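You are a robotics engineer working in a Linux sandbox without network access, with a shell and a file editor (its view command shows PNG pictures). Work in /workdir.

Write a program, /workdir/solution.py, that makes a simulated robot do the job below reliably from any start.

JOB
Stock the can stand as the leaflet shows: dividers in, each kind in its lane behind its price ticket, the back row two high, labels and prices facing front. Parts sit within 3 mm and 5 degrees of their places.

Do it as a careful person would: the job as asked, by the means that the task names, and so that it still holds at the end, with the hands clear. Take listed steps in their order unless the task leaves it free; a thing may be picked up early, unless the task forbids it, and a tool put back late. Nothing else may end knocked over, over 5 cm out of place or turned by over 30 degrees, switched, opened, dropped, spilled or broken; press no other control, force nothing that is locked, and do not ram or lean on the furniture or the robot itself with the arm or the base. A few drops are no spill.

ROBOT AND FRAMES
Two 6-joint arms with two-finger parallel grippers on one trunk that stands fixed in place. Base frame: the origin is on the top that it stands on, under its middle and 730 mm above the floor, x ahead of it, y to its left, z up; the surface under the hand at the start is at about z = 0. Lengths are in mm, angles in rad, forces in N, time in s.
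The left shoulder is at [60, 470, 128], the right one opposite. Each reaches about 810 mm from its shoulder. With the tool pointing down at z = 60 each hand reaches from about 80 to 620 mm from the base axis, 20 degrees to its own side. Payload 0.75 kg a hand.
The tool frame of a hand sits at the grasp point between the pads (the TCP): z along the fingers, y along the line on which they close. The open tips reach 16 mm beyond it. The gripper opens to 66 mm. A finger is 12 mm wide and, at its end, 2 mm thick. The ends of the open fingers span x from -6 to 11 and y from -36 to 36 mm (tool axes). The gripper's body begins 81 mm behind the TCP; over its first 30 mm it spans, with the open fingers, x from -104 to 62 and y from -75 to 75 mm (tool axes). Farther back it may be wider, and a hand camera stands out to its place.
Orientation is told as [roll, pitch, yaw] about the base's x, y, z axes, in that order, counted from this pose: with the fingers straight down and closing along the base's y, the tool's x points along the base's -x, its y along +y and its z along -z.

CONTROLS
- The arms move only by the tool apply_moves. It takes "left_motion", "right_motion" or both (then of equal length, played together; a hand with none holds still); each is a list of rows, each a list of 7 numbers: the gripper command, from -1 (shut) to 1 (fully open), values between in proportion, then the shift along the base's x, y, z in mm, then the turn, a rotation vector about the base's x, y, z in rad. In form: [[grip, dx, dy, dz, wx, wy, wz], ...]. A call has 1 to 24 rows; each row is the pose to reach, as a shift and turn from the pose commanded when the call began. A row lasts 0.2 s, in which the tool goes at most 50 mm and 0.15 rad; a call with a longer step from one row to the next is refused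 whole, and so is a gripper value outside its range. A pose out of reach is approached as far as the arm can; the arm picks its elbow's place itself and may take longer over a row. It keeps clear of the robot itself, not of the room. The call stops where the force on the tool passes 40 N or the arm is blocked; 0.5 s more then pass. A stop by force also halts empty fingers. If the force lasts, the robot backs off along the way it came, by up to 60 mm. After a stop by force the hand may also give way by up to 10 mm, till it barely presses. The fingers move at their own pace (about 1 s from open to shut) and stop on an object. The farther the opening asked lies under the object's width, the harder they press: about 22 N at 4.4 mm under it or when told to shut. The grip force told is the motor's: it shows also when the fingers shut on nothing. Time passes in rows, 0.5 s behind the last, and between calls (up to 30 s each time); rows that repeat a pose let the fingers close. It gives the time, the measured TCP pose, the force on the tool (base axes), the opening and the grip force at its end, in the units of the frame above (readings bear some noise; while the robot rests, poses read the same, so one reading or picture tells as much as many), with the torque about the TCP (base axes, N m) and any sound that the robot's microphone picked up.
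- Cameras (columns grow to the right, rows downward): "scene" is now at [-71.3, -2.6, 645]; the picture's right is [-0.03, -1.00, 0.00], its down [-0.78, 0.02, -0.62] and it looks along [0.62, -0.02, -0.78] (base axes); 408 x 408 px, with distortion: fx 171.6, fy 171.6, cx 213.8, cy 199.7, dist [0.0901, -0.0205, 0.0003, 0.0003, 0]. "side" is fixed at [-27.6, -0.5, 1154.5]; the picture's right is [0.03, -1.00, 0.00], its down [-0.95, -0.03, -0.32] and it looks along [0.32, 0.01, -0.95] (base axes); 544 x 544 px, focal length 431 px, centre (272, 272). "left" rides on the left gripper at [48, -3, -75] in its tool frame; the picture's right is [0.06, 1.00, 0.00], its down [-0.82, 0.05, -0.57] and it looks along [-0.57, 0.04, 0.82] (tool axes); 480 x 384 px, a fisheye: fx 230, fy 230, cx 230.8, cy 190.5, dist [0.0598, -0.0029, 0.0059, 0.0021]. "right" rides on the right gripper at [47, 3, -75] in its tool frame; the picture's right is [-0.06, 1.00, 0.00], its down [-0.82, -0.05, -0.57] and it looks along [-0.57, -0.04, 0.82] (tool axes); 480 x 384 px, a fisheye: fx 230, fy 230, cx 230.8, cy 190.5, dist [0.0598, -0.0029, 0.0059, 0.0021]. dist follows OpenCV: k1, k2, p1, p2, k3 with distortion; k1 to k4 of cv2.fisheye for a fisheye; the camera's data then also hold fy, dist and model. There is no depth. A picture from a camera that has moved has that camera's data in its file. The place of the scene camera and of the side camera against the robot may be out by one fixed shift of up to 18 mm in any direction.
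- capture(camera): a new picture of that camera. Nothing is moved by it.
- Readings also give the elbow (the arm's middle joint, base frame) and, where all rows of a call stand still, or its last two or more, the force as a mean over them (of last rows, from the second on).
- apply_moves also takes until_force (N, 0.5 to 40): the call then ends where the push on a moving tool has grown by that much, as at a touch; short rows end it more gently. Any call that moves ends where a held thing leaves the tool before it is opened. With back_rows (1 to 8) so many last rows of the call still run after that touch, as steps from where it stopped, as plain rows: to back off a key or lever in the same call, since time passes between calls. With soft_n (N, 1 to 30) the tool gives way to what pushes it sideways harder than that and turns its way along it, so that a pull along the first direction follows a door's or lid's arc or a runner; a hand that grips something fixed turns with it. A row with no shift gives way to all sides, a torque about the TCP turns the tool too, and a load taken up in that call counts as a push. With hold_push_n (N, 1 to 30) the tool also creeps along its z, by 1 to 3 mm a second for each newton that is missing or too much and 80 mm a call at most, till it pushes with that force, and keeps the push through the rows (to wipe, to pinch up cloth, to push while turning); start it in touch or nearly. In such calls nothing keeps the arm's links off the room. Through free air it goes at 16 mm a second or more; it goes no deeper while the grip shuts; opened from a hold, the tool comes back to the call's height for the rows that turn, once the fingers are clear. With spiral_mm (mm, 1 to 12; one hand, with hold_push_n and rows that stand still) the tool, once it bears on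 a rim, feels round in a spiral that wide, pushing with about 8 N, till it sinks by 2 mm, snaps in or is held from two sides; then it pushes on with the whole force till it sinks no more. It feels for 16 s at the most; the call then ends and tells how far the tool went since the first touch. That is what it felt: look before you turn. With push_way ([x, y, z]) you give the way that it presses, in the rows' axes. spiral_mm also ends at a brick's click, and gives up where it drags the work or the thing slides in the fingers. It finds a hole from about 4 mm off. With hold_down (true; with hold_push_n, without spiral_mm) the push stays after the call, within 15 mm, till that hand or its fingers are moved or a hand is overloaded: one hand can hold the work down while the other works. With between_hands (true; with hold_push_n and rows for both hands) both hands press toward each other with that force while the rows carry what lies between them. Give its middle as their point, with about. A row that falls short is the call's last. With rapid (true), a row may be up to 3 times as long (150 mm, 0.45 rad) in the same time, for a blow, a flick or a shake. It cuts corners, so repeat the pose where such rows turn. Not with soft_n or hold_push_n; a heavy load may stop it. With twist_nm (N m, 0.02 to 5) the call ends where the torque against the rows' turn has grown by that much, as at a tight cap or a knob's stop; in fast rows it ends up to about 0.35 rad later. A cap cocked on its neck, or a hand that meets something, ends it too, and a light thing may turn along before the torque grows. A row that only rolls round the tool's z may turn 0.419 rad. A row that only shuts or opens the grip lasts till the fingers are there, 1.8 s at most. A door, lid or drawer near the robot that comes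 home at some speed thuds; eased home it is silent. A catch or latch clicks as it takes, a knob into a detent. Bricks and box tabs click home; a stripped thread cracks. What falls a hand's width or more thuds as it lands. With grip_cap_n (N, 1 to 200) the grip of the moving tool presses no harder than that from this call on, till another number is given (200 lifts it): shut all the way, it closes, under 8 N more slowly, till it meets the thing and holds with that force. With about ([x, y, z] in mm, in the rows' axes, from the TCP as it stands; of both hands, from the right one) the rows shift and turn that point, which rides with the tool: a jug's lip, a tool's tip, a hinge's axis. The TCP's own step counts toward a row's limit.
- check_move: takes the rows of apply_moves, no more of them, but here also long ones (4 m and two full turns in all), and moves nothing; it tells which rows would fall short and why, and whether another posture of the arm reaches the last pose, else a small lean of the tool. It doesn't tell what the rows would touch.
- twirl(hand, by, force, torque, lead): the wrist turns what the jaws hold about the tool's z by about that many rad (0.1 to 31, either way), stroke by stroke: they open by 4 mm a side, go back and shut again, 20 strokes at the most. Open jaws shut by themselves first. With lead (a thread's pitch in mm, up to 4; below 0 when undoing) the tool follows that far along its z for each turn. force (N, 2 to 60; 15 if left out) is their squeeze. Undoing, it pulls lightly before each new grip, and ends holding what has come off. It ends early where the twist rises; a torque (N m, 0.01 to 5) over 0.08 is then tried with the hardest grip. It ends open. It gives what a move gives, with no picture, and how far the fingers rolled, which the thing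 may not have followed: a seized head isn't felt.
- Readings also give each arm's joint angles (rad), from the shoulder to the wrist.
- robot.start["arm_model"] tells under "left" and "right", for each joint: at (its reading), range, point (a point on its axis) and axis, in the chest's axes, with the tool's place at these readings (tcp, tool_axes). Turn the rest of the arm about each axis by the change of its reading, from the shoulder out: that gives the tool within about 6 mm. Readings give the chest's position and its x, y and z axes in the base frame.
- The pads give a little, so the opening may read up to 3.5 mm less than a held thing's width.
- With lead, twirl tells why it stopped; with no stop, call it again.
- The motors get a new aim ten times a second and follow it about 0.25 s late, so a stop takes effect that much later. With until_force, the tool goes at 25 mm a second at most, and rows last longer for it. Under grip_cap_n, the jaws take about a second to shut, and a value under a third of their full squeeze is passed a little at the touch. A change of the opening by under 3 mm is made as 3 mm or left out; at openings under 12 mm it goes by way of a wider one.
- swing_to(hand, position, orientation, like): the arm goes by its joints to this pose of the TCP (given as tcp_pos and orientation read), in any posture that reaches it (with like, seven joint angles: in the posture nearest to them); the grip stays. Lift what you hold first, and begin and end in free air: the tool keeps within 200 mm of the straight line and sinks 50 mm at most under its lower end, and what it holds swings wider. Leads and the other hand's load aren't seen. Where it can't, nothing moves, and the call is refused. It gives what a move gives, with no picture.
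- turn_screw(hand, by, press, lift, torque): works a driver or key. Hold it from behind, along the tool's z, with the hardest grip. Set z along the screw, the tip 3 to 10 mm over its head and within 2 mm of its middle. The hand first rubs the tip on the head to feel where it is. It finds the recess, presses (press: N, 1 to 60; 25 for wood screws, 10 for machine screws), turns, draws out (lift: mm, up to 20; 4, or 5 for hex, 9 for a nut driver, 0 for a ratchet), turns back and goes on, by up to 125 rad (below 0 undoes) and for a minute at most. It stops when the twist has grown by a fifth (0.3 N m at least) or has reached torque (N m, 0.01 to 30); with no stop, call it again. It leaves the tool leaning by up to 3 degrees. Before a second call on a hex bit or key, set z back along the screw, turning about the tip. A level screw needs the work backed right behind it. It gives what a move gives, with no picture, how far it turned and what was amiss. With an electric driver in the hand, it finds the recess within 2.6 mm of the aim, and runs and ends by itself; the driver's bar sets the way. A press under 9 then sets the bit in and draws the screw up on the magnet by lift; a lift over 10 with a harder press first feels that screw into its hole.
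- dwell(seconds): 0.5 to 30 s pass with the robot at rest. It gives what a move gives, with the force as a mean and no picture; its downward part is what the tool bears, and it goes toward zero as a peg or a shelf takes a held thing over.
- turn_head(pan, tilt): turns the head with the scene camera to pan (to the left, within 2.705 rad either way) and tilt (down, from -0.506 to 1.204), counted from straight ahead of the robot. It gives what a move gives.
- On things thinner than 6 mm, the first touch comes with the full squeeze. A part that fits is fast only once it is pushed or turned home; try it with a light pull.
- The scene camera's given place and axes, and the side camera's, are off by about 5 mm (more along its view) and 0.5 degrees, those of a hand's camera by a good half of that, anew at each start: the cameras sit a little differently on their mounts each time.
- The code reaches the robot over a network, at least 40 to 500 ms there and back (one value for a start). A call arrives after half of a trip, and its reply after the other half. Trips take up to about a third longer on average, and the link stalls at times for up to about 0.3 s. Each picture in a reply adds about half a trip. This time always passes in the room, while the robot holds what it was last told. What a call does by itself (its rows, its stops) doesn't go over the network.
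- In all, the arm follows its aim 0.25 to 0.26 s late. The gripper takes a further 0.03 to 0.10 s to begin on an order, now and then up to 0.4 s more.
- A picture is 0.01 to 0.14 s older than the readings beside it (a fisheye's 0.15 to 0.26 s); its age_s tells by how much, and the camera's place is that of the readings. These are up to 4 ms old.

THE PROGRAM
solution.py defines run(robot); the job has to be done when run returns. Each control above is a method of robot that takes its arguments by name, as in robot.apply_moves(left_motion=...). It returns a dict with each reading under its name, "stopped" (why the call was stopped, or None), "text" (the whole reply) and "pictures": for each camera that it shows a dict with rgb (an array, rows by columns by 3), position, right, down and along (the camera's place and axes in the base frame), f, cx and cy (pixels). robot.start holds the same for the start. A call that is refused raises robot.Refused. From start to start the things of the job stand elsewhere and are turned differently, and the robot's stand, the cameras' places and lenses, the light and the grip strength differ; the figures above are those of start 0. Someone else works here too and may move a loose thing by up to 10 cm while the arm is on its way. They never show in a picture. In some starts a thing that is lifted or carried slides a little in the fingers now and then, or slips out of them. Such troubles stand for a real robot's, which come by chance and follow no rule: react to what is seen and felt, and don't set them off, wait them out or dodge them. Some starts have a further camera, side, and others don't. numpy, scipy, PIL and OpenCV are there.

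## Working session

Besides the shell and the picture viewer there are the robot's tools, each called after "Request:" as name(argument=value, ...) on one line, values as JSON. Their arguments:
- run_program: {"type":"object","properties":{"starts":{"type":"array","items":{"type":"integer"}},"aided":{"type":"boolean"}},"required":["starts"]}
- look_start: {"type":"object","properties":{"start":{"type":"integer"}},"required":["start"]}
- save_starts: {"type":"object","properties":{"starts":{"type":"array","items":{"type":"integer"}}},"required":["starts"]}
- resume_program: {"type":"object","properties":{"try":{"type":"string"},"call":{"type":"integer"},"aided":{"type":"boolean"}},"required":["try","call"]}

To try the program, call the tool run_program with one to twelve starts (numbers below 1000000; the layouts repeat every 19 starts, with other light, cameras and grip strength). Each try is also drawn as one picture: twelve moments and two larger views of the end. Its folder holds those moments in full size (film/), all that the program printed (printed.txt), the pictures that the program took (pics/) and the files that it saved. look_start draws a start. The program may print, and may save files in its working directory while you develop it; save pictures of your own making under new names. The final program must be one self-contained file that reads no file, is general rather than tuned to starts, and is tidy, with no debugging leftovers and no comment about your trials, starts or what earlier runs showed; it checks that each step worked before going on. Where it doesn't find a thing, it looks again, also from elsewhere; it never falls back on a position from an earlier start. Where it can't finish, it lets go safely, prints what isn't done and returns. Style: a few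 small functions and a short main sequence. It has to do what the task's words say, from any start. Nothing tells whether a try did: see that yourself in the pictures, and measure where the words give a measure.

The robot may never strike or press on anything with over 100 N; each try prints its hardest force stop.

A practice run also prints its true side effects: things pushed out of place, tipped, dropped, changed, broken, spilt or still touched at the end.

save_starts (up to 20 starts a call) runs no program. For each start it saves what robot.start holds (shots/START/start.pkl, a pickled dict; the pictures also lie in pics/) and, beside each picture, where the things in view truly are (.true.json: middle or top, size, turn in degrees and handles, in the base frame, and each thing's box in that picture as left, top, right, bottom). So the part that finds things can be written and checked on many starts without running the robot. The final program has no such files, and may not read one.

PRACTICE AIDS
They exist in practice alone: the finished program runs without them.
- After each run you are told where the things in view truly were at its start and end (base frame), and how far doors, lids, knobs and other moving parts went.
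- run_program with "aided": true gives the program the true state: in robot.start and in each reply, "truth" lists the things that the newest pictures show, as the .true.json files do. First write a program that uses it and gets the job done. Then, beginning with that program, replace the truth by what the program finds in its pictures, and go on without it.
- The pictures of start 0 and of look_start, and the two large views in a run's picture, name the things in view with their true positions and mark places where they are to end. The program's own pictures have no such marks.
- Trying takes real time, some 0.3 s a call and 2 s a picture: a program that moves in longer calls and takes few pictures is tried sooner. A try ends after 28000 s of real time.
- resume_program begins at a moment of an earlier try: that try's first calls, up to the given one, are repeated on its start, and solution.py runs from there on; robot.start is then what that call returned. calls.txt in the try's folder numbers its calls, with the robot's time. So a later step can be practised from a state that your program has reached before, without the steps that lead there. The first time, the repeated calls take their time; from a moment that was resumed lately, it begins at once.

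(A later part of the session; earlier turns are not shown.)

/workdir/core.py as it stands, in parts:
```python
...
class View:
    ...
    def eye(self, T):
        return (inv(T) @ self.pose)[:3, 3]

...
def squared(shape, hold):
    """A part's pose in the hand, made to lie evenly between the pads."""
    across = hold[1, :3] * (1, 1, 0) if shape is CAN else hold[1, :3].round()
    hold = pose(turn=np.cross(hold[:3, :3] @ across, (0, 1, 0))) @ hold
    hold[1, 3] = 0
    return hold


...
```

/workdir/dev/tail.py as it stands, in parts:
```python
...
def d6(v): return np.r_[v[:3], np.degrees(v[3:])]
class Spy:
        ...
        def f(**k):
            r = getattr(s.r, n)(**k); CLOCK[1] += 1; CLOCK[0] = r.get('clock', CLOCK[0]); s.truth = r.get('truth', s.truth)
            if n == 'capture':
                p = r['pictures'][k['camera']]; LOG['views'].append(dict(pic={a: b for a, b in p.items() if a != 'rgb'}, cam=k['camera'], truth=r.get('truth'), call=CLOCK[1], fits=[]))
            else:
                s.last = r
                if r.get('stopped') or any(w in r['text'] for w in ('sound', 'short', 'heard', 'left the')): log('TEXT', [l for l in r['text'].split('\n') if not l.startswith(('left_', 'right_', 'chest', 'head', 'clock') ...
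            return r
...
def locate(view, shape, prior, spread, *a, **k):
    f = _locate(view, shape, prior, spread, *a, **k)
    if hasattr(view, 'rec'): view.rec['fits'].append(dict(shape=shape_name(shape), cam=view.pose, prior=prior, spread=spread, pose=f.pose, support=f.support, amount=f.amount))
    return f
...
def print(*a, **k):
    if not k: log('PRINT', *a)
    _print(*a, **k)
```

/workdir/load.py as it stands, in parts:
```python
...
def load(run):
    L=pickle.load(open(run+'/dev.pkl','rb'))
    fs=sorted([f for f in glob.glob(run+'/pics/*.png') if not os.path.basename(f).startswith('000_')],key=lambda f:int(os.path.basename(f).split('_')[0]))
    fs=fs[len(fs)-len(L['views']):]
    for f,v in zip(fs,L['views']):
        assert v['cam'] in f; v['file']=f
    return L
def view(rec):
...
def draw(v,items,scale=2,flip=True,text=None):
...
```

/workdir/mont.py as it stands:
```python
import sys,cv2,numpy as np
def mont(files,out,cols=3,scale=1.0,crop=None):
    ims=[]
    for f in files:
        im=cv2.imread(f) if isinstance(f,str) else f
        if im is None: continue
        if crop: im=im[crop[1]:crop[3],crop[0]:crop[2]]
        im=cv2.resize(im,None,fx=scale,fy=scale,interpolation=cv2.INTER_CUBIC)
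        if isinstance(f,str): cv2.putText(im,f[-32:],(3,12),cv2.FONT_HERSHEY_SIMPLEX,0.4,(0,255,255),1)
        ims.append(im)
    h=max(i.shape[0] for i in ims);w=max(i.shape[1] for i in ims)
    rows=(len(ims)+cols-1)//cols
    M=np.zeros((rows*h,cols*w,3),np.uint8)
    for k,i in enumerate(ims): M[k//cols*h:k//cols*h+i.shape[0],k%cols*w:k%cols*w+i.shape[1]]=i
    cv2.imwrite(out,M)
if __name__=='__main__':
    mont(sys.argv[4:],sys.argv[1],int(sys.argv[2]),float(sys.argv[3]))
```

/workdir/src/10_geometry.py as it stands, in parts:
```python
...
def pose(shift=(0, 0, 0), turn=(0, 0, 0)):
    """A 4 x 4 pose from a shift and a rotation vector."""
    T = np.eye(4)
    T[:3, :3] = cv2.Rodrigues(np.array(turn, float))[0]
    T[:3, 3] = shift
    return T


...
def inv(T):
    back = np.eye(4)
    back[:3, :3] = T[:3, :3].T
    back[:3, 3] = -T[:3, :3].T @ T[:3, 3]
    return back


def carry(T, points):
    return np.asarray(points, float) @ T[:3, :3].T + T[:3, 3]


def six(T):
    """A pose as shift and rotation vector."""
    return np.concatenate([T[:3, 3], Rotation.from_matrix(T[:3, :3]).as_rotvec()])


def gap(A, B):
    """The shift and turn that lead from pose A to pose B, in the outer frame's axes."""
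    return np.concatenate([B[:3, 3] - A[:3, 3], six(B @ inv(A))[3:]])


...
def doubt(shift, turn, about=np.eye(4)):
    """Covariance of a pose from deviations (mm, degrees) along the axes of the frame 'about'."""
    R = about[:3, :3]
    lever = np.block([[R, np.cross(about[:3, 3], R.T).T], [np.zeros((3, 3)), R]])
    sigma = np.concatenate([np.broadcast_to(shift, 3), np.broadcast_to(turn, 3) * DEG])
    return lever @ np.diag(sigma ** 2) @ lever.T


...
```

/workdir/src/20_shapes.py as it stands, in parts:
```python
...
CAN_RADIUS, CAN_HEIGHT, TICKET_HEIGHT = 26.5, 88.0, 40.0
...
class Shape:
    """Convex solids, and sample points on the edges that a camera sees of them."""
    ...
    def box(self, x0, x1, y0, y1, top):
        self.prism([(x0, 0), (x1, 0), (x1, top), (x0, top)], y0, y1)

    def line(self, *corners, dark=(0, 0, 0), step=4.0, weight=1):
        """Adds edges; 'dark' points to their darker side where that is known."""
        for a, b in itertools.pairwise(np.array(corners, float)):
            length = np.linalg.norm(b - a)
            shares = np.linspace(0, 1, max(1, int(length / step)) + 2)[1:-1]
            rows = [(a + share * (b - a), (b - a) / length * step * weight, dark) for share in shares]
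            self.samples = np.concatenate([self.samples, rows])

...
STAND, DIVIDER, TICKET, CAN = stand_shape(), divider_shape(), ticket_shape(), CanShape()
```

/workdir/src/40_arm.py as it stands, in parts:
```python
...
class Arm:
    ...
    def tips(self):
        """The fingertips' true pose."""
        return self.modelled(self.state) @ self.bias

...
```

View /workdir/v/a.png

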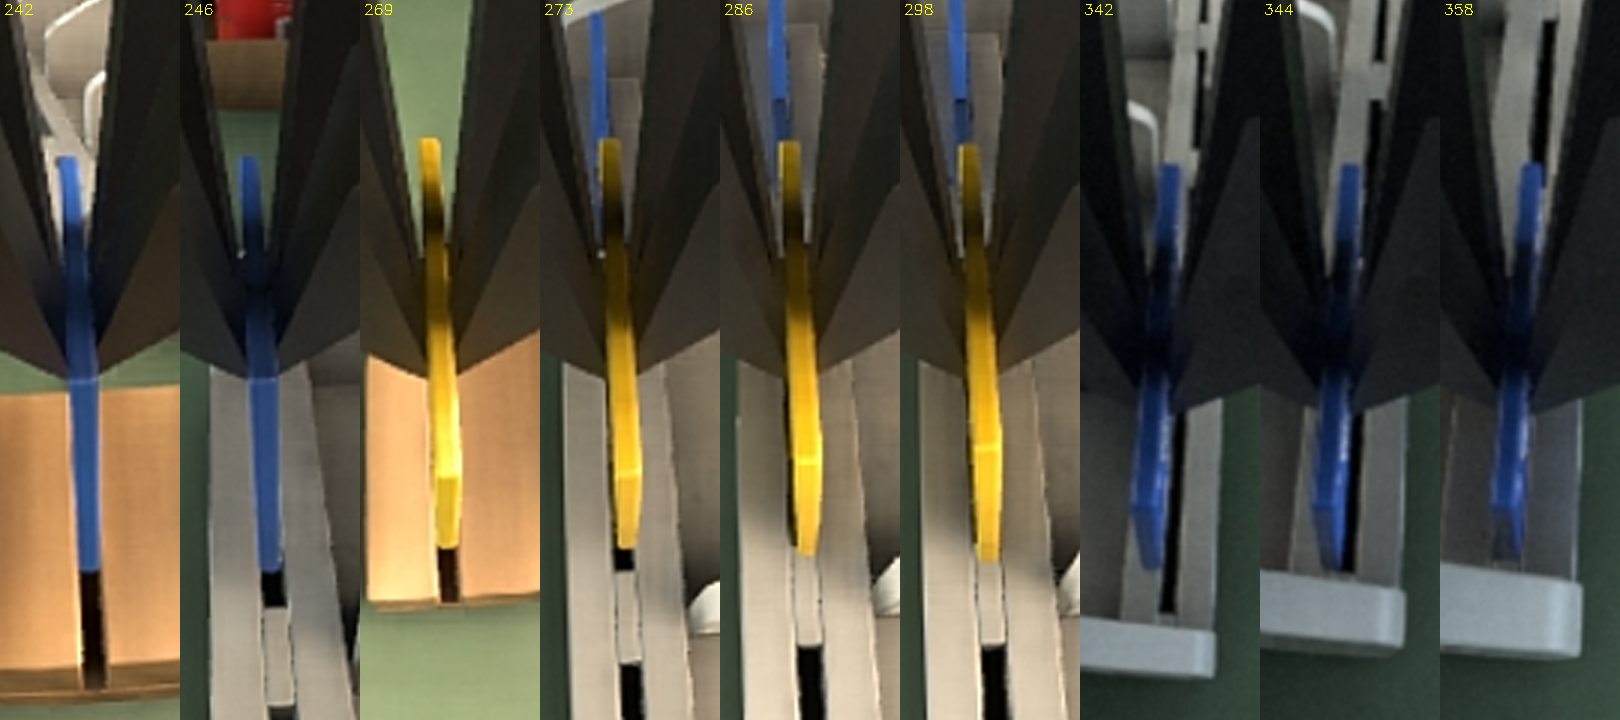

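```bash
cd /workdir && grep -E "=====|PLAN|PRINT|TROUBLE" runs/015_start14/dev.txt | cut -c1-140; ./lg 015_start14 334 372 "look" 165
```

```text
[44 60s] ===== white divider
[44 60s] PLAN white divider left head 0 tilt 30 from [ 54.4 245.2   6.9   4.6] to [91.5 68.2  8.   0. ]
[81 147s] PLAN white divider right head 0 tilt 40 from [92.9 67.2  8.1 -0.2] to [ 91.5 -68.2   8.    0. ]
[112 198s] ===== white divider
[112 198s] PLAN white divider left head 0 tilt 30 from [ 57.  216.7   6.6   4.3] to [91.5  0.   8.   0. ]
[146 248s] ===== white divider
[146 248s] PLAN white divider left head 0 tilt 20 from [ 59.4 188.9   6.7   4.5] to [91.5 68.2  8.   0. ]
[179 296s] ===== blue ticket
[179 296s] PLAN blue ticket right head 90 tilt 10 from [  97.9 -231.2    7.1  -17.9] to [ 10.2 102.3  14.    0. ]
[211 351s] PLAN blue ticket left head -90 tilt 0 from [  8.9 100.6  14.3  -0.1] to [ 10.2 102.3  14.    0. ]
[252 418s] PLAN blue ticket left head -90 tilt 0 from [  6.6 104.6  14.4   1.9] to [ 10.2 102.3  14.    0. ]
[281 460s] PLAN blue ticket left head -90 tilt 0 from [  9.1 104.6  14.6   1.1] to [ 10.2 102.3  14.    0. ]
[315 515s] PLAN blue ticket left head -90 tilt 0 from [  7.6 104.4  14.6   1.6] to [ 10.2 102.3  14.    0. ]
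[363 589s] ===== yellow ticket
[363 589s] PLAN yellow ticket right head 90 tilt 0 from [  21.5 -206.5    6.   -18. ] to [10.2 34.1 14.   0. ]
[409 669s] ===== red ticket
[409 669s] PLAN red ticket right head 90 tilt 0 from [ 136.2 -243.5    6.9  -17.8] to [ 10.2 -34.1  14.    0. ]
[487 781s] PRINT the red ticket does not go into its place
[487 781s] TROUBLE the red ticket does not go into its place
[487 781s] PRINT the red ticket does not go into its place
[334] nudge [2.5 -1. ] did [0.5 0.2 -2.9 0.2 -0. -0.1] at [7.8 103.7 30.9 -0.7 0. -0.3] Fz 1.3
[335] nudge [2. -1.2] did [2.9 -1. -0. -0.3 -0.7 -0.1] at [10.7 102.6 30.9 -1. -0.7 -0.4] Fz 0.9
[336] dip 9.8 did [0.3 -0.2 -3.5 0.2 0.1 0.4] at [10.9 102.5 27.4 -0.8 -0.6 -0. ] Fz 8.6
[337] dip 6.3 did [0. 0. 0. 0. 0. 0.] at [10.9 102.5 27.4 -0.8 -0.6 -0. ] Fz 8.7
[338] wiggle [2. 0.] did [0.1 -0.2 -0.1 0. -0.1 0.3] at [11.1 102.3 27.2 -0.8 -0.7 0.3] Fz 7.9
[339] dip 6.1 did [-0.1 -0. 0. -0. 0.1 -0. ] at [10.9 102.3 27.3 -0.8 -0.6 0.3] Fz 7.5
[340] wiggle [3. 0.] did [0.3 -0.1 -0.1 0. -0.1 0.2] at [11.2 102.2 27.1 -0.8 -0.7 0.5] Fz 9.2
[340] ENTER blue ticket False
[341] glide left [10.5 103.2 93.7] miss [1.1 -2.1 -0.9 -0.5 -0.3 0.3] op 1.8 F [-0.2, 0.0, -5.1]
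[342] hold sup 0.69 amt 40 op 1.8 step [-0.3 0.1 0.5 0. -0. 0. ] pose [12.7 100.6 71. -0.4 -0.1 0.3] TRUE [309. 71. 92.] yaw 0 tilt 0 z 72.0
[343] glide left [10.1 103.5 58.3] miss [0.8 1.6 3.3 -0. -0. 0.4] op 1.8 F [0.3, -1.2, 1.7]
[344] hold sup 0.53 amt 37 op 1.8 step [-0.3 -0.1 0.3 -0. -0.3 -0. ] pose [12.1 104.5 39.4 -0.5 0.1 0.4] TRUE [308. 75. 61.] yaw 0 tilt 1 z 41.0
[345] dip 5.9 did [-2.2 0.5 -7.2 0.6 0.2 -0.1] at [9.8 105.1 32.2 0.2 0.3 0.3] Fz 2.1
[346] nudge [0.3 -2.4] did [-1.1 -1.1 -1.8 -0.1 0.4 -0.8] at [8.7 104. 30.5 0. 0.7 -0.5] Fz 2.1
[347] nudge [1.3 -1.4] did [0.4 -0.6 -0.2 -0.2 -0.1 0.3] at [9.1 103.3 30.3 -0.2 0.6 -0.2] Fz 1.3
[348] nudge [1. -0.9] did [1.9 -0.5 0.1 -0. -0.4 0.5] at [10.9 102.8 30.3 -0.2 0.2 0.3] Fz 1.0
[349] nudge [-0.6 -0.4] did [0.2 -0.5 -0.1 -0.1 -0.1 0. ] at [11.1 102.3 30.2 -0.3 0.1 0.3] Fz 1.4
[350] nudge [-0.8 -0. ] did [-1.3 -0.9 -0.5 -0.2 0.4 -0.4] at [9.8 101.5 29.8 -0.5 0.5 -0.1] Fz 1.2
[351] nudge [0.4 0.7] did [0.2 0.2 -0. 0.1 -0.1 -0.1] at [10. 101.7 29.8 -0.4 0.4 -0.2] Fz 0.5
[352] dip 8.7 did [-0.7 1. -3.8 0.5 0.3 0.3] at [9.3 102.7 26. 0. 0.7 0.1] Fz 4.3
[353] dip 4.9 did [0. 0. 0. 0. 0. 0.] at [9.3 102.7 26. 0. 0.7 0.1] Fz 4.3
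[354] wiggle [2. 0.] did [-1.2 -1.1 -3.3 -0.1 0.3 0.3] at [8.1 101.6 22.7 -0. 1. 0.4] Fz -0.1
[354] ENTER blue ticket True
[355] wiggle [0. 2.] did [0.9 -0.2 -1.2 0.1 -0.4 0.1] at [9. 101.4 21.5 0.1 0.6 0.4] Fz -1.5
[356] dip 11.5 did [-0.5 0.1 -5.7 0.5 0.3 -0.2] at [8.5 101.5 15.8 0.6 0.9 0.3] Fz 2.4
[357] dip 7.8 did [-0.4 0. -2.7 0.2 0.2 0.1] at [8. 101.6 13.1 0.7 1.1 0.3] Fz 2.7
[358] hold sup 0.54 amt 36 op 1.8 step [-0. -0.2 -0.2 -0. 0.2 -0. ] pose [9.3 102.6 13.7 1. 1.3 0.4] TRUE [306. 72. 35.] yaw 0 tilt 2 z 14.0
[358] LET_GO
[360] glide left [8.9 102.8 68.1] miss [2.9 -0.2 0.4 0. -0.2 0.3] op 19.8 F [-0.9, -0.5, -4.8]
[362] glide left [-17.2 124.6 88.7] miss [3.8 2. 2.3 0.7 -0.8 0.7] op 65.5 F [4.7, -7.7, 0.1]
[363] sight blue ticket True sup 0.51 amt 57 tint [59 60] pose [9.1 102.7 12.9 1.6 1.2 0.4] step [-0.2 0.1 -0.8 0.6 -0.1 -0. ] TRUE [306. 72. 34.] yaw 0 tilt 0 z 14.
[363] ===== yellow ticket
[363] PLAN yellow ticket right head 90 tilt 0 from [21.5 -206.5 6. -18. ] to [10.2 34.1 14. 0. ]
[364] glide left [-48.8 391.5 260. ] miss [-0.5 -2.7 6. -0.6 -0.3 -0.2] op 65.5 F [0.7, -1.2, -4.9]
[365] glide right [-10.9 -219.6 81. ] miss [-1.7 -3.1 0.1 -0.3 -0.1 -0. ] op 66.0 F [0.6, -0.4, 3.9]
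[366] sight yellow ticket True sup 0.81 amt 57 tint [60 60] pose [20.3 -206.1 6. 0. -0.1 -18. ] step [-1.2 0.4 -0. 0. -0.2 -0. ] TRUE [316. -236. 27.] yaw -18 tilt 0
[366] TAKE
[367] glide right [20.2 -206.1 58. ] miss [-1.7 -1. -2.1 0.4 1. -0.5] op 66.0 F [-6.0, -4.5, 0.3]
[368] sight yellow ticket True sup 0.72 amt 65 tint [60 60] pose [19.7 -205.9 6. -0.1 -0.1 -18.5] step [-0.6 0.2 0. -0.1 0. -0.6] TRUE [316. -236. 27.] yaw -18 tilt 
[370] glide right [19.6 -205.8 28. ] miss [0.1 -0.2 1.8 0.2 -0.1 0.4] op 19.5 F [0.6, 1.0, 4.1]
[371] dip 3.0 did [-0.9 -0.7 -3. -0.6 0.2 0.1] at [18.8 -206.7 26.8] Fz 3.2
[372] nudge [0.7 0.7] did [0.1 0.5 -0.6 0.1 0. -0.2] at [19. -206.2 26.1] Fz 2.7
```

```bash
cd /workdir && cat > t20.py <<'E'
from load import *
from mont import mont
import sys
ims=[]
for run,calls in ('runs/015_start1',(259,)),('runs/015_start14',(211,252,409)):
  L=load(run)
  for r in L['views']:
    if r['call'] in calls:
        v=view(r); f=r['fits'][-1]
        im=draw(v,[(STAND,np.eye(4),(0,255,255)),(TICKET,f['pose'],(255,0,255))],3)[500:1100,450:1050].copy(); cv2.putText(im,str(r['call'])+' %.2f'%r['fits'][0]['support'],(3,14),0,0.5,(0,255,255)); ims.append(im)
mont(ims,'v/a.png',2)
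E
python3 t20.py;  ./lg 015_start14 411 445 "look" 165
```

```text
[411] sight red ticket True sup 0.79 amt 56 tint [55 60] pose [133. -244. 6.7 0.3 0.1 -18.5] step [-3.2 -0.4 -0.2 0.2 -0.1 -0.7] TRUE [429. -273. 27.] yaw -18 tilt 0
[411] TAKE
[412] glide right [133.1 -244.1 58.7] miss [-1.9 -1.2 -2.3 0.5 1.1 0.1] op 66.0 F [-6.9, -3.1, 0.5]
[413] sight red ticket True sup 0.77 amt 64 tint [60 60] pose [133.2 -243.6 6.8 0.3 -0.3 -19.3] step [0.2 0.4 0. -0.1 -0.4 -0.8] TRUE [429. -273. 27.] yaw -18 tilt 0
[415] glide right [133.1 -243.7 28.8] miss [0.4 0.2 2.1 0.6 -0.2 0.3] op 20.8 F [1.5, -0.6, 3.1]
[416] dip 3.3 did [-1. -0.9 -3.8 -0.5 0.2 -0.5] at [132.5 -244.4 27.2] Fz 2.8
[418] glide right [132. -244.7 59. ] miss [-0.3 0.3 -4.5 -0.4 0.5 0.2] op 1.8 F [0.1, 1.1, -5.5]
[419] hold sup 0.64 amt 39 op 1.8 step [-0.7 0.1 0.4 0. -0.5 0. ] pose [131.6 -243. 34.5 0.5 0.5 -19.1] TRUE [428. -273. 55.] yaw -19 tilt 1 z 35.0
[419] PUT
[420] glide right [10.3 -36. 70.6] miss [2.2 0.6 2.4 0.3 -0.5 -0. ] op 1.8 F [1.2, 1.5, 2.9]
[421] hold sup 0.68 amt 42 op 1.8 step [-0.6 -0. 0.5 -0. -0.4 0. ] pose [13.1 -33.6 52.7 0.8 -0.6 0. ] TRUE [309. -65. 74.] yaw 0 tilt 1 z 54.0
[422] glide right [10.2 -36.4 56.3] miss [-0.7 -0.7 -0.1 0.1 0.2 -0. ] op 1.8 F [0.0, 0.4, 3.5]
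[423] hold sup 0.61 amt 41 op 1.8 step [-0.6 -0. 0.3 0. -0.7 0. ] pose [9.7 -35.1 35.5 0.9 0.1 0. ] TRUE [306. -66. 57.] yaw 0 tilt 1 z 37.0
[424] nudge [0.4 0.8] did [-0.6 0.6 -1.5 -0.2 0.1 -0.1] at [9.1 -34.4 34. 0.6 0.1 -0.1] Fz 1.5
[425] nudge [0.9 0.3] did [0.3 -0.1 -0.6 -0.1 -0. 0.1] at [9.4 -34.5 33.4 0.5 0.1 0. ] Fz 1.7
[426] nudge [0.7 0.3] did [2. 1.5 -0.5 0.4 -0.4 0.1] at [11.4 -33. 33. 0.9 -0.3 0.1] Fz 1.3
[427] nudge [-1.1 -1. ] did [-2.2 -2.8 -1.1 -0.6 0.4 -0. ] at [9.2 -35.8 31.9 0.3 0.1 0.1] Fz -0.2
[428] nudge [0.8 1.4] did [0.5 0.9 0.3 0.1 0. -0. ] at [9.7 -34.9 32.2 0.4 0.1 0.1] Fz -1.3
[429] nudge [0.4 0.7] did [0.6 2.6 -0. 0.6 -0.1 -0. ] at [10.3 -32.3 32.1 1. 0. 0. ] Fz 1.7
[430] nudge [-0.1 -1.5] did [0.1 -2.1 -0.3 -0.5 -0. 0.1] at [10.4 -34.5 31.8 0.5 -0. 0.1] Fz 0.3
[431] dip 10.7 did [0.1 -1.4 -6. -0.6 0.1 0.1] at [10.5 -35.8 25.9 -0.1 0.1 0.3] Fz 2.7
[432] dip 4.8 did [-0.8 -0.6 -0.2 -0.2 0.2 -0. ] at [9.7 -36.4 25.7 -0.3 0.3 0.2] Fz 0.2
[433] wiggle [2. 0.] did [0.8 1.6 -0.6 0.4 -0.1 0. ] at [10.5 -34.8 25.1 0. 0.2 0.3] Fz 6.5
[434] dip 4.0 did [0.3 0.4 -0. 0.1 -0.1 0. ] at [10.8 -34.4 25.1 0.1 0.1 0.3] Fz 11.2
[435] wiggle [3. 0.] did [-0.6 0.8 0.1 0.1 -0.2 0.2] at [10.2 -33.7 25.2 0.2 -0.1 0.5] Fz 4.8
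[435] ENTER red ticket False
[436] glide right [10.2 -36.7 71.5] miss [0.5 0.5 -1.4 0.2 0.2 0.1] op 1.8 F [0.7, 0.4, -5.2]
[437] hold sup 0.68 amt 39 op 1.8 step [-0.4 -0. 0.3 -0. -0.2 0. ] pose [10.7 -34. 49.1 0.4 0.3 0.1] TRUE [307. -65. 71.] yaw 0 tilt 2 z 50.0
[438] glide right [10.2 -37. 57. ] miss [1.3 -1.5 3.9 0.2 -0.5 -0.5] op 1.8 F [-2.7, -3.1, 1.3]
[439] hold sup 0.63 amt 39 op 1.8 step [0.1 -0. -0. -0. 0.1 -0. ] pose [12.3 -35.2 40.1 0.2 -0.5 -0.4] TRUE [308. -68. 63.] yaw -1 tilt 3 z 42.0
[440] dip 6.4 did [-0.8 -0.1 -4.4 -0.5 0.3 0. ] at [11.5 -35.2 35.7 -0.3 -0.3 -0.4] Fz 2.3
[441] dip 2.9 did [-0.3 -0.7 -4.5 -0.4 0.3 0. ] at [11.2 -35.9 31.2 -0.7 -0. -0.4] Fz 0.5
[442] nudge [-0.9 1.5] did [-1.6 1.2 -0.6 0.2 0.3 0.2] at [9.6 -34.7 30.6 -0.5 0.3 -0.2] Fz 1.9
[443] nudge [0.5 0.5] did [0.2 0.5 -0.3 0.1 -0. 0.4] at [9.8 -34.1 30.3 -0.5 0.3 0.2] Fz -0.2
[444] dip 9.2 did [0.2 -0.8 -6.2 -0.5 0.2 0.4] at [10. -34.9 24.1 -1. 0.4 0.6] Fz 6.2
[444] ENTER red ticket True
[445] wiggle [0. 2.] did [0. 1.1 -0.5 0.1 -0.2 0. ] at [10. -33.9 23.6 -0.9 0.3 0.7] Fz 4.7
```

View /workdir/v/a.png

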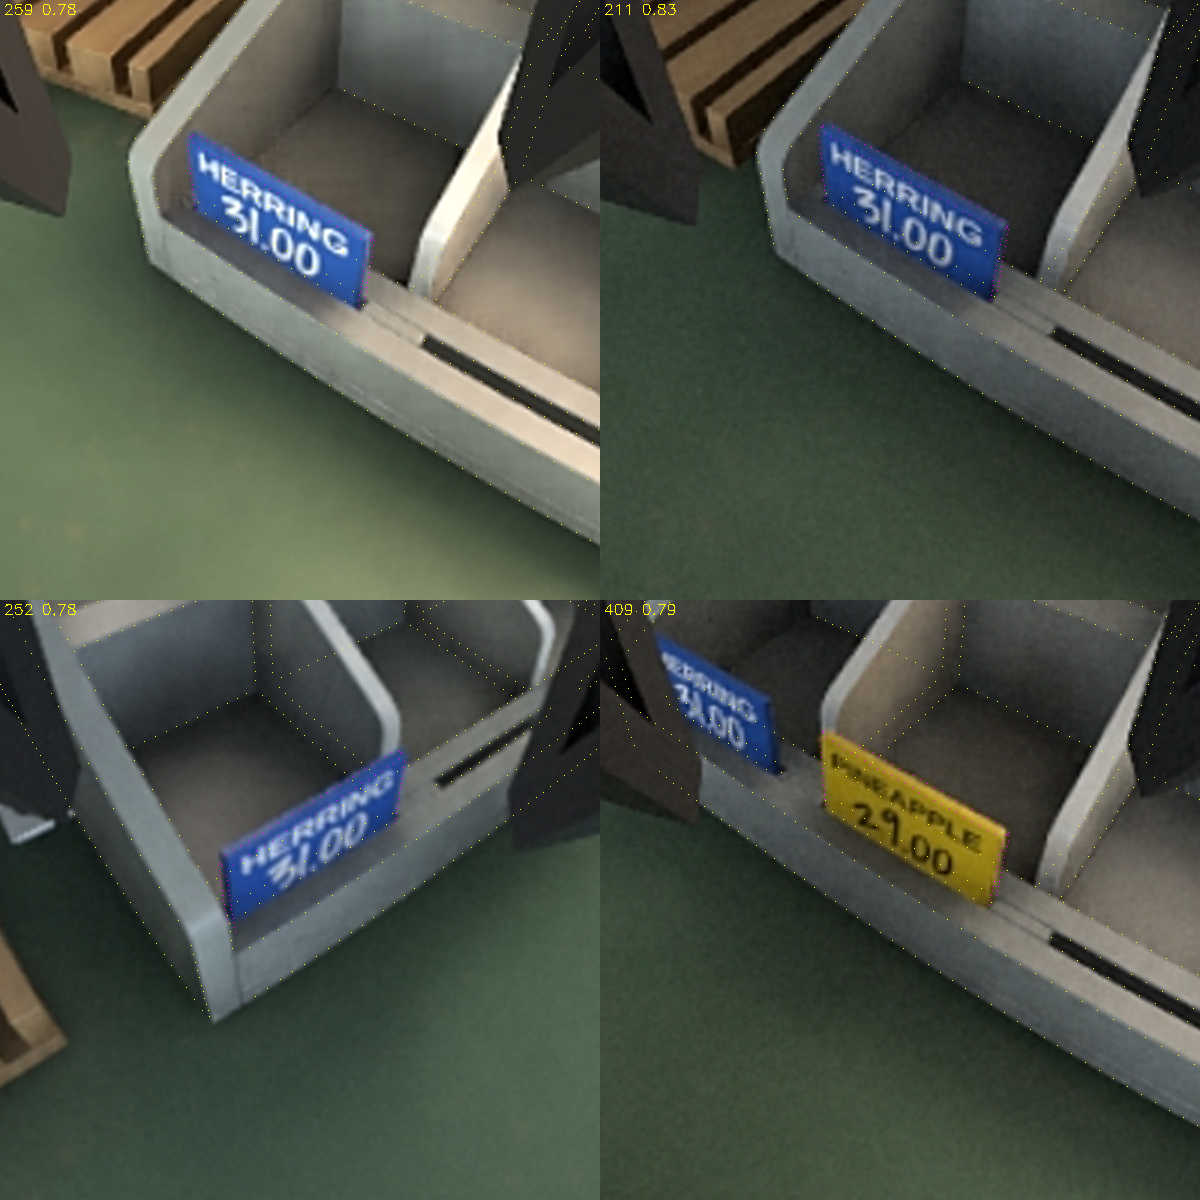

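```bash
cd /workdir && cat > t23.py <<'E'
from load import *
import sys
def bare(w=5,long=1):
    shape=Shape("ticket"); shape.box(-1.5,1.5,-25,25,TICKET_HEIGHT)
    for x in -1.5,1.5: shape.line((x,-25,0),(x,-25,40),(x,25,40),(x,25,0),step=2.0,weight=long)
    for y in -25,25:
        for z in 0,40: shape.line((-1,y,z),(1,y,z),step=0.6,weight=w)
    return shape
for run,O in ('runs/015_start1',(296,-30.5)),('runs/015_start14',(296,-30.5)),('runs/015_start7',(296,-80)):
  L=load(run); first=None; n=0
  for r in L['views']:
    if not r.get('held') or r['held'][0]!='TICKET': first=None; continue
    if first is None: first=r['held'][1]; k=0
    k+=1
    if k not in (3,5,7): continue
    v=view(r); tips=v.pose@inv(r['mount']); hold=squared(TICKET,first); v.in_hand=v.in_hand[:1]
    t=[t for t in r['truth'] if t['name']==r['held'][2]+' ticket' or t['name'].startswith(r['held'][2]) and 'ticket' in t['name']]
    if not t: continue
    t=t[0]; c=np.array(t['centre'])-(*O,0); out=[]
    for S in bare(),bare(12,0.3):
        T=tips@hold; sp=doubt((2.5,0.25,2.5),(0.15,4,0.15),inv(hold))
        f=locate(v,S,T,sp,None,500); out+=['| %.2f'%f.support,d6(gap(hold,inv(tips)@f.pose))[[0,2,4]] if 0 else np.r_[gap(hold,inv(tips)@f.pose)[[0,2]],np.degrees(gap(hold,inv(tips)@f.pose)[4])],(carry(f.pose,(0,0,20))-c)[1:],'%.1f'%np.degrees(six(f.pose)[3])]
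    print(r['call'],r['held'][2][:3],k,'tilt',t['tilt'],'pre',(carry(tips@hold,(0,0,20))-c)[1:],'%.1f'%np.degrees(six(tips@hold)[3]),*out)
E
OMP_NUM_THREADS=1 python3 t23.py
```

```text
246 blu 3 tilt 0 pre [-0.1 -0.2] 0.3 | 0.85 [-0.3  0.3  0.5] [ 0.4 -0.4] -0.2 | 0.85 [-0.2  0.1  0.6] [ 0.3 -0.3] -0.3
273 yel 3 tilt 1 pre [ 0.  -1.1] -1.0 | 0.74 [ 0.1  0.4 -0.1] [-0.2 -1.5] -0.9 | 0.79 [ 0.2  0.3 -0.1] [-0.2 -1.4] -0.9
288 yel 5 tilt 3 pre [-0.1 -0.6] 0.9 | 0.74 [1.3 0.5 3. ] [-0.4 -1.1] -2.1 | 0.77 [1.4 0.4 3. ] [-0.4 -1.1] -2.1
298 yel 7 tilt 7 pre [ 0.4 -1.1] -0.0 | 0.85 [1.4 1.3 5. ] [ 0.8 -2.5] -5.1 | 0.83 [1.6 1.1 5.1] [ 0.7 -2.2] -5.2
194 blu 3 tilt 1 pre [-1.6 -0.5] 0.4 | 0.73 [-1.2  0.5  0.2] [-0.2 -0.8] 0.2 | 0.76 [-1.2  0.5  0.3] [-0.2 -0.8] 0.1
227 blu 3 tilt 1 pre [1.  0.2] -1.1 | 0.64 [-1.2  1.1  0.2] [-0.2 -0.8] -0.9 | 0.66 [-1.2  1.1  0.2] [-0.3 -0.9] -0.9
239 blu 5 tilt 0 pre [1.  0.5] 0.3 | 0.61 [-0.2 -0.   0.7] [0.5 0.6] 0.9 | 0.62 [-0.2  0.1  0.7] [0.5 0.5] 1.0
267 blu 3 tilt 1 pre [1.1 0.8] -1.1 | 0.58 [-1.5  1.6 -0.8] [-0.1 -0.7] -1.8 | 0.55 [-0.7  1.1  0.1] [ 0.3 -0.2] -1.0
295 blu 3 tilt 1 pre [2.6 0.5] -0.8 | 0.61 [-3.   1.  -3.1] [ 0.7 -0.5] -3.9 | 0.61 [-2.8  1.8 -0.2] [-0.2 -1.3] -1.1
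332 blu 3 tilt 1 pre [1.4 0.9] -1.0 | 0.60 [-0.  -0.3  1.3] [1.  1.2] 0.3 | 0.58 [ 0.  -0.3  1.4] [1.  1.2] 0.4
344 blu 5 tilt 1 pre [1.4 0.3] 0.3 | 0.59 [-1.3  0.9  0.4] [-0.  -0.6] 0.7 | 0.57 [-1.2  0.9  0.5] [ 0.  -0.6] 0.8
379 yel 3 tilt 1 pre [-1.3 -1.2] -0.6 | 0.69 [-1.   0.1 -0.4] [-0.4 -1.3] -0.2 | 0.76 [-0.9  0.1 -0.4] [-0.5 -1.3] -0.2
392 yel 5 tilt 1 pre [-0.8 -1.4] -1.6 | 0.70 [-0.9  0.2  0.7] [ 0.4 -1.7] -2.3 | 0.69 [-1.  -0.1 -1. ] [-0.1 -1.3] -0.6
404 yel 7 tilt 1 pre [-0.9 -1.3] 0.1 | 0.73 [-0.9  0.1  0.6] [ 0.2 -1.4] -0.5 | 0.75 [-1.  -0.2 -0.5] [-0.1 -1.2] 0.6
423 red 3 tilt 1 pre [-1.1 -0.3] -0.8 | 0.60 [ 0.4 -0.3  0.5] [-1.3  0. ] -1.3 | 0.67 [ 0.5 -0.4  0.6] [-1.4  0.1] -1.4
439 red 5 tilt 3 pre [ 0.8 -1.3] -1.6 | 0.66 [-0.5  0.4 -0.3] [ 1.3 -1.7] -1.3 | 0.70 [-0.5  0.4 -0.3] [ 1.2 -1.7] -1.3
450 red 7 tilt 4 pre [-0.3 -0.7] 0.1 | 0.65 [0.7 0.3 3.2] [ 0. -1.] -3.0 | 0.68 [0.7 0.4 3.1] [ 0.  -1.1] -3.0
265 blu 3 tilt 1 pre [-0.3 -1.2] 1.1 | 0.79 [-0.3  0.4  1.6] [ 0.5 -1.6] -0.5 | 0.81 [-0.3  0.4  1.6] [ 0.5 -1.6] -0.5
275 blu 5 tilt 1 pre [ 0.  -0.9] 1.6 | 0.76 [-0.5  0.3  1.2] [ 1.  -1.3] 0.4 | 0.77 [-0.6  0.5  1.2] [ 1.1 -1.4] 0.4
284 blu 7 tilt 1 pre [0.5 0.1] 1.2 | 0.76 [-0.5  0.4  1.4] [ 1.4 -0.2] -0.3 | 0.77 [-0.2  0.3  1.7] [ 1.3 -0.2] -0.5
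305 yel 3 tilt 1 pre [ 0.2 -0.3] 0.9 | 0.81 [-0.1  0.8  0.4] [ 0.4 -1.1] 0.5 | 0.80 [-0.   0.7  0.4] [ 0.4 -1. ] 0.5
336 red 3 tilt 0 pre [-0.7 -0.7] 0.6 | 0.82 [ 0.5 -0.4  2.2] [-0.4 -0.3] -1.7 | 0.81 [ 0.5 -0.4  2.2] [-0.4 -0.4] -1.7
367 gre 3 tilt 0 pre [-1.1  0.1] 0.1 | 0.76 [-1.   0.8 -0.1] [-0.1 -0.7] 0.2 | 0.73 [-0.9  0.8 -0.1] [-0.2 -0.7] 0.2
```

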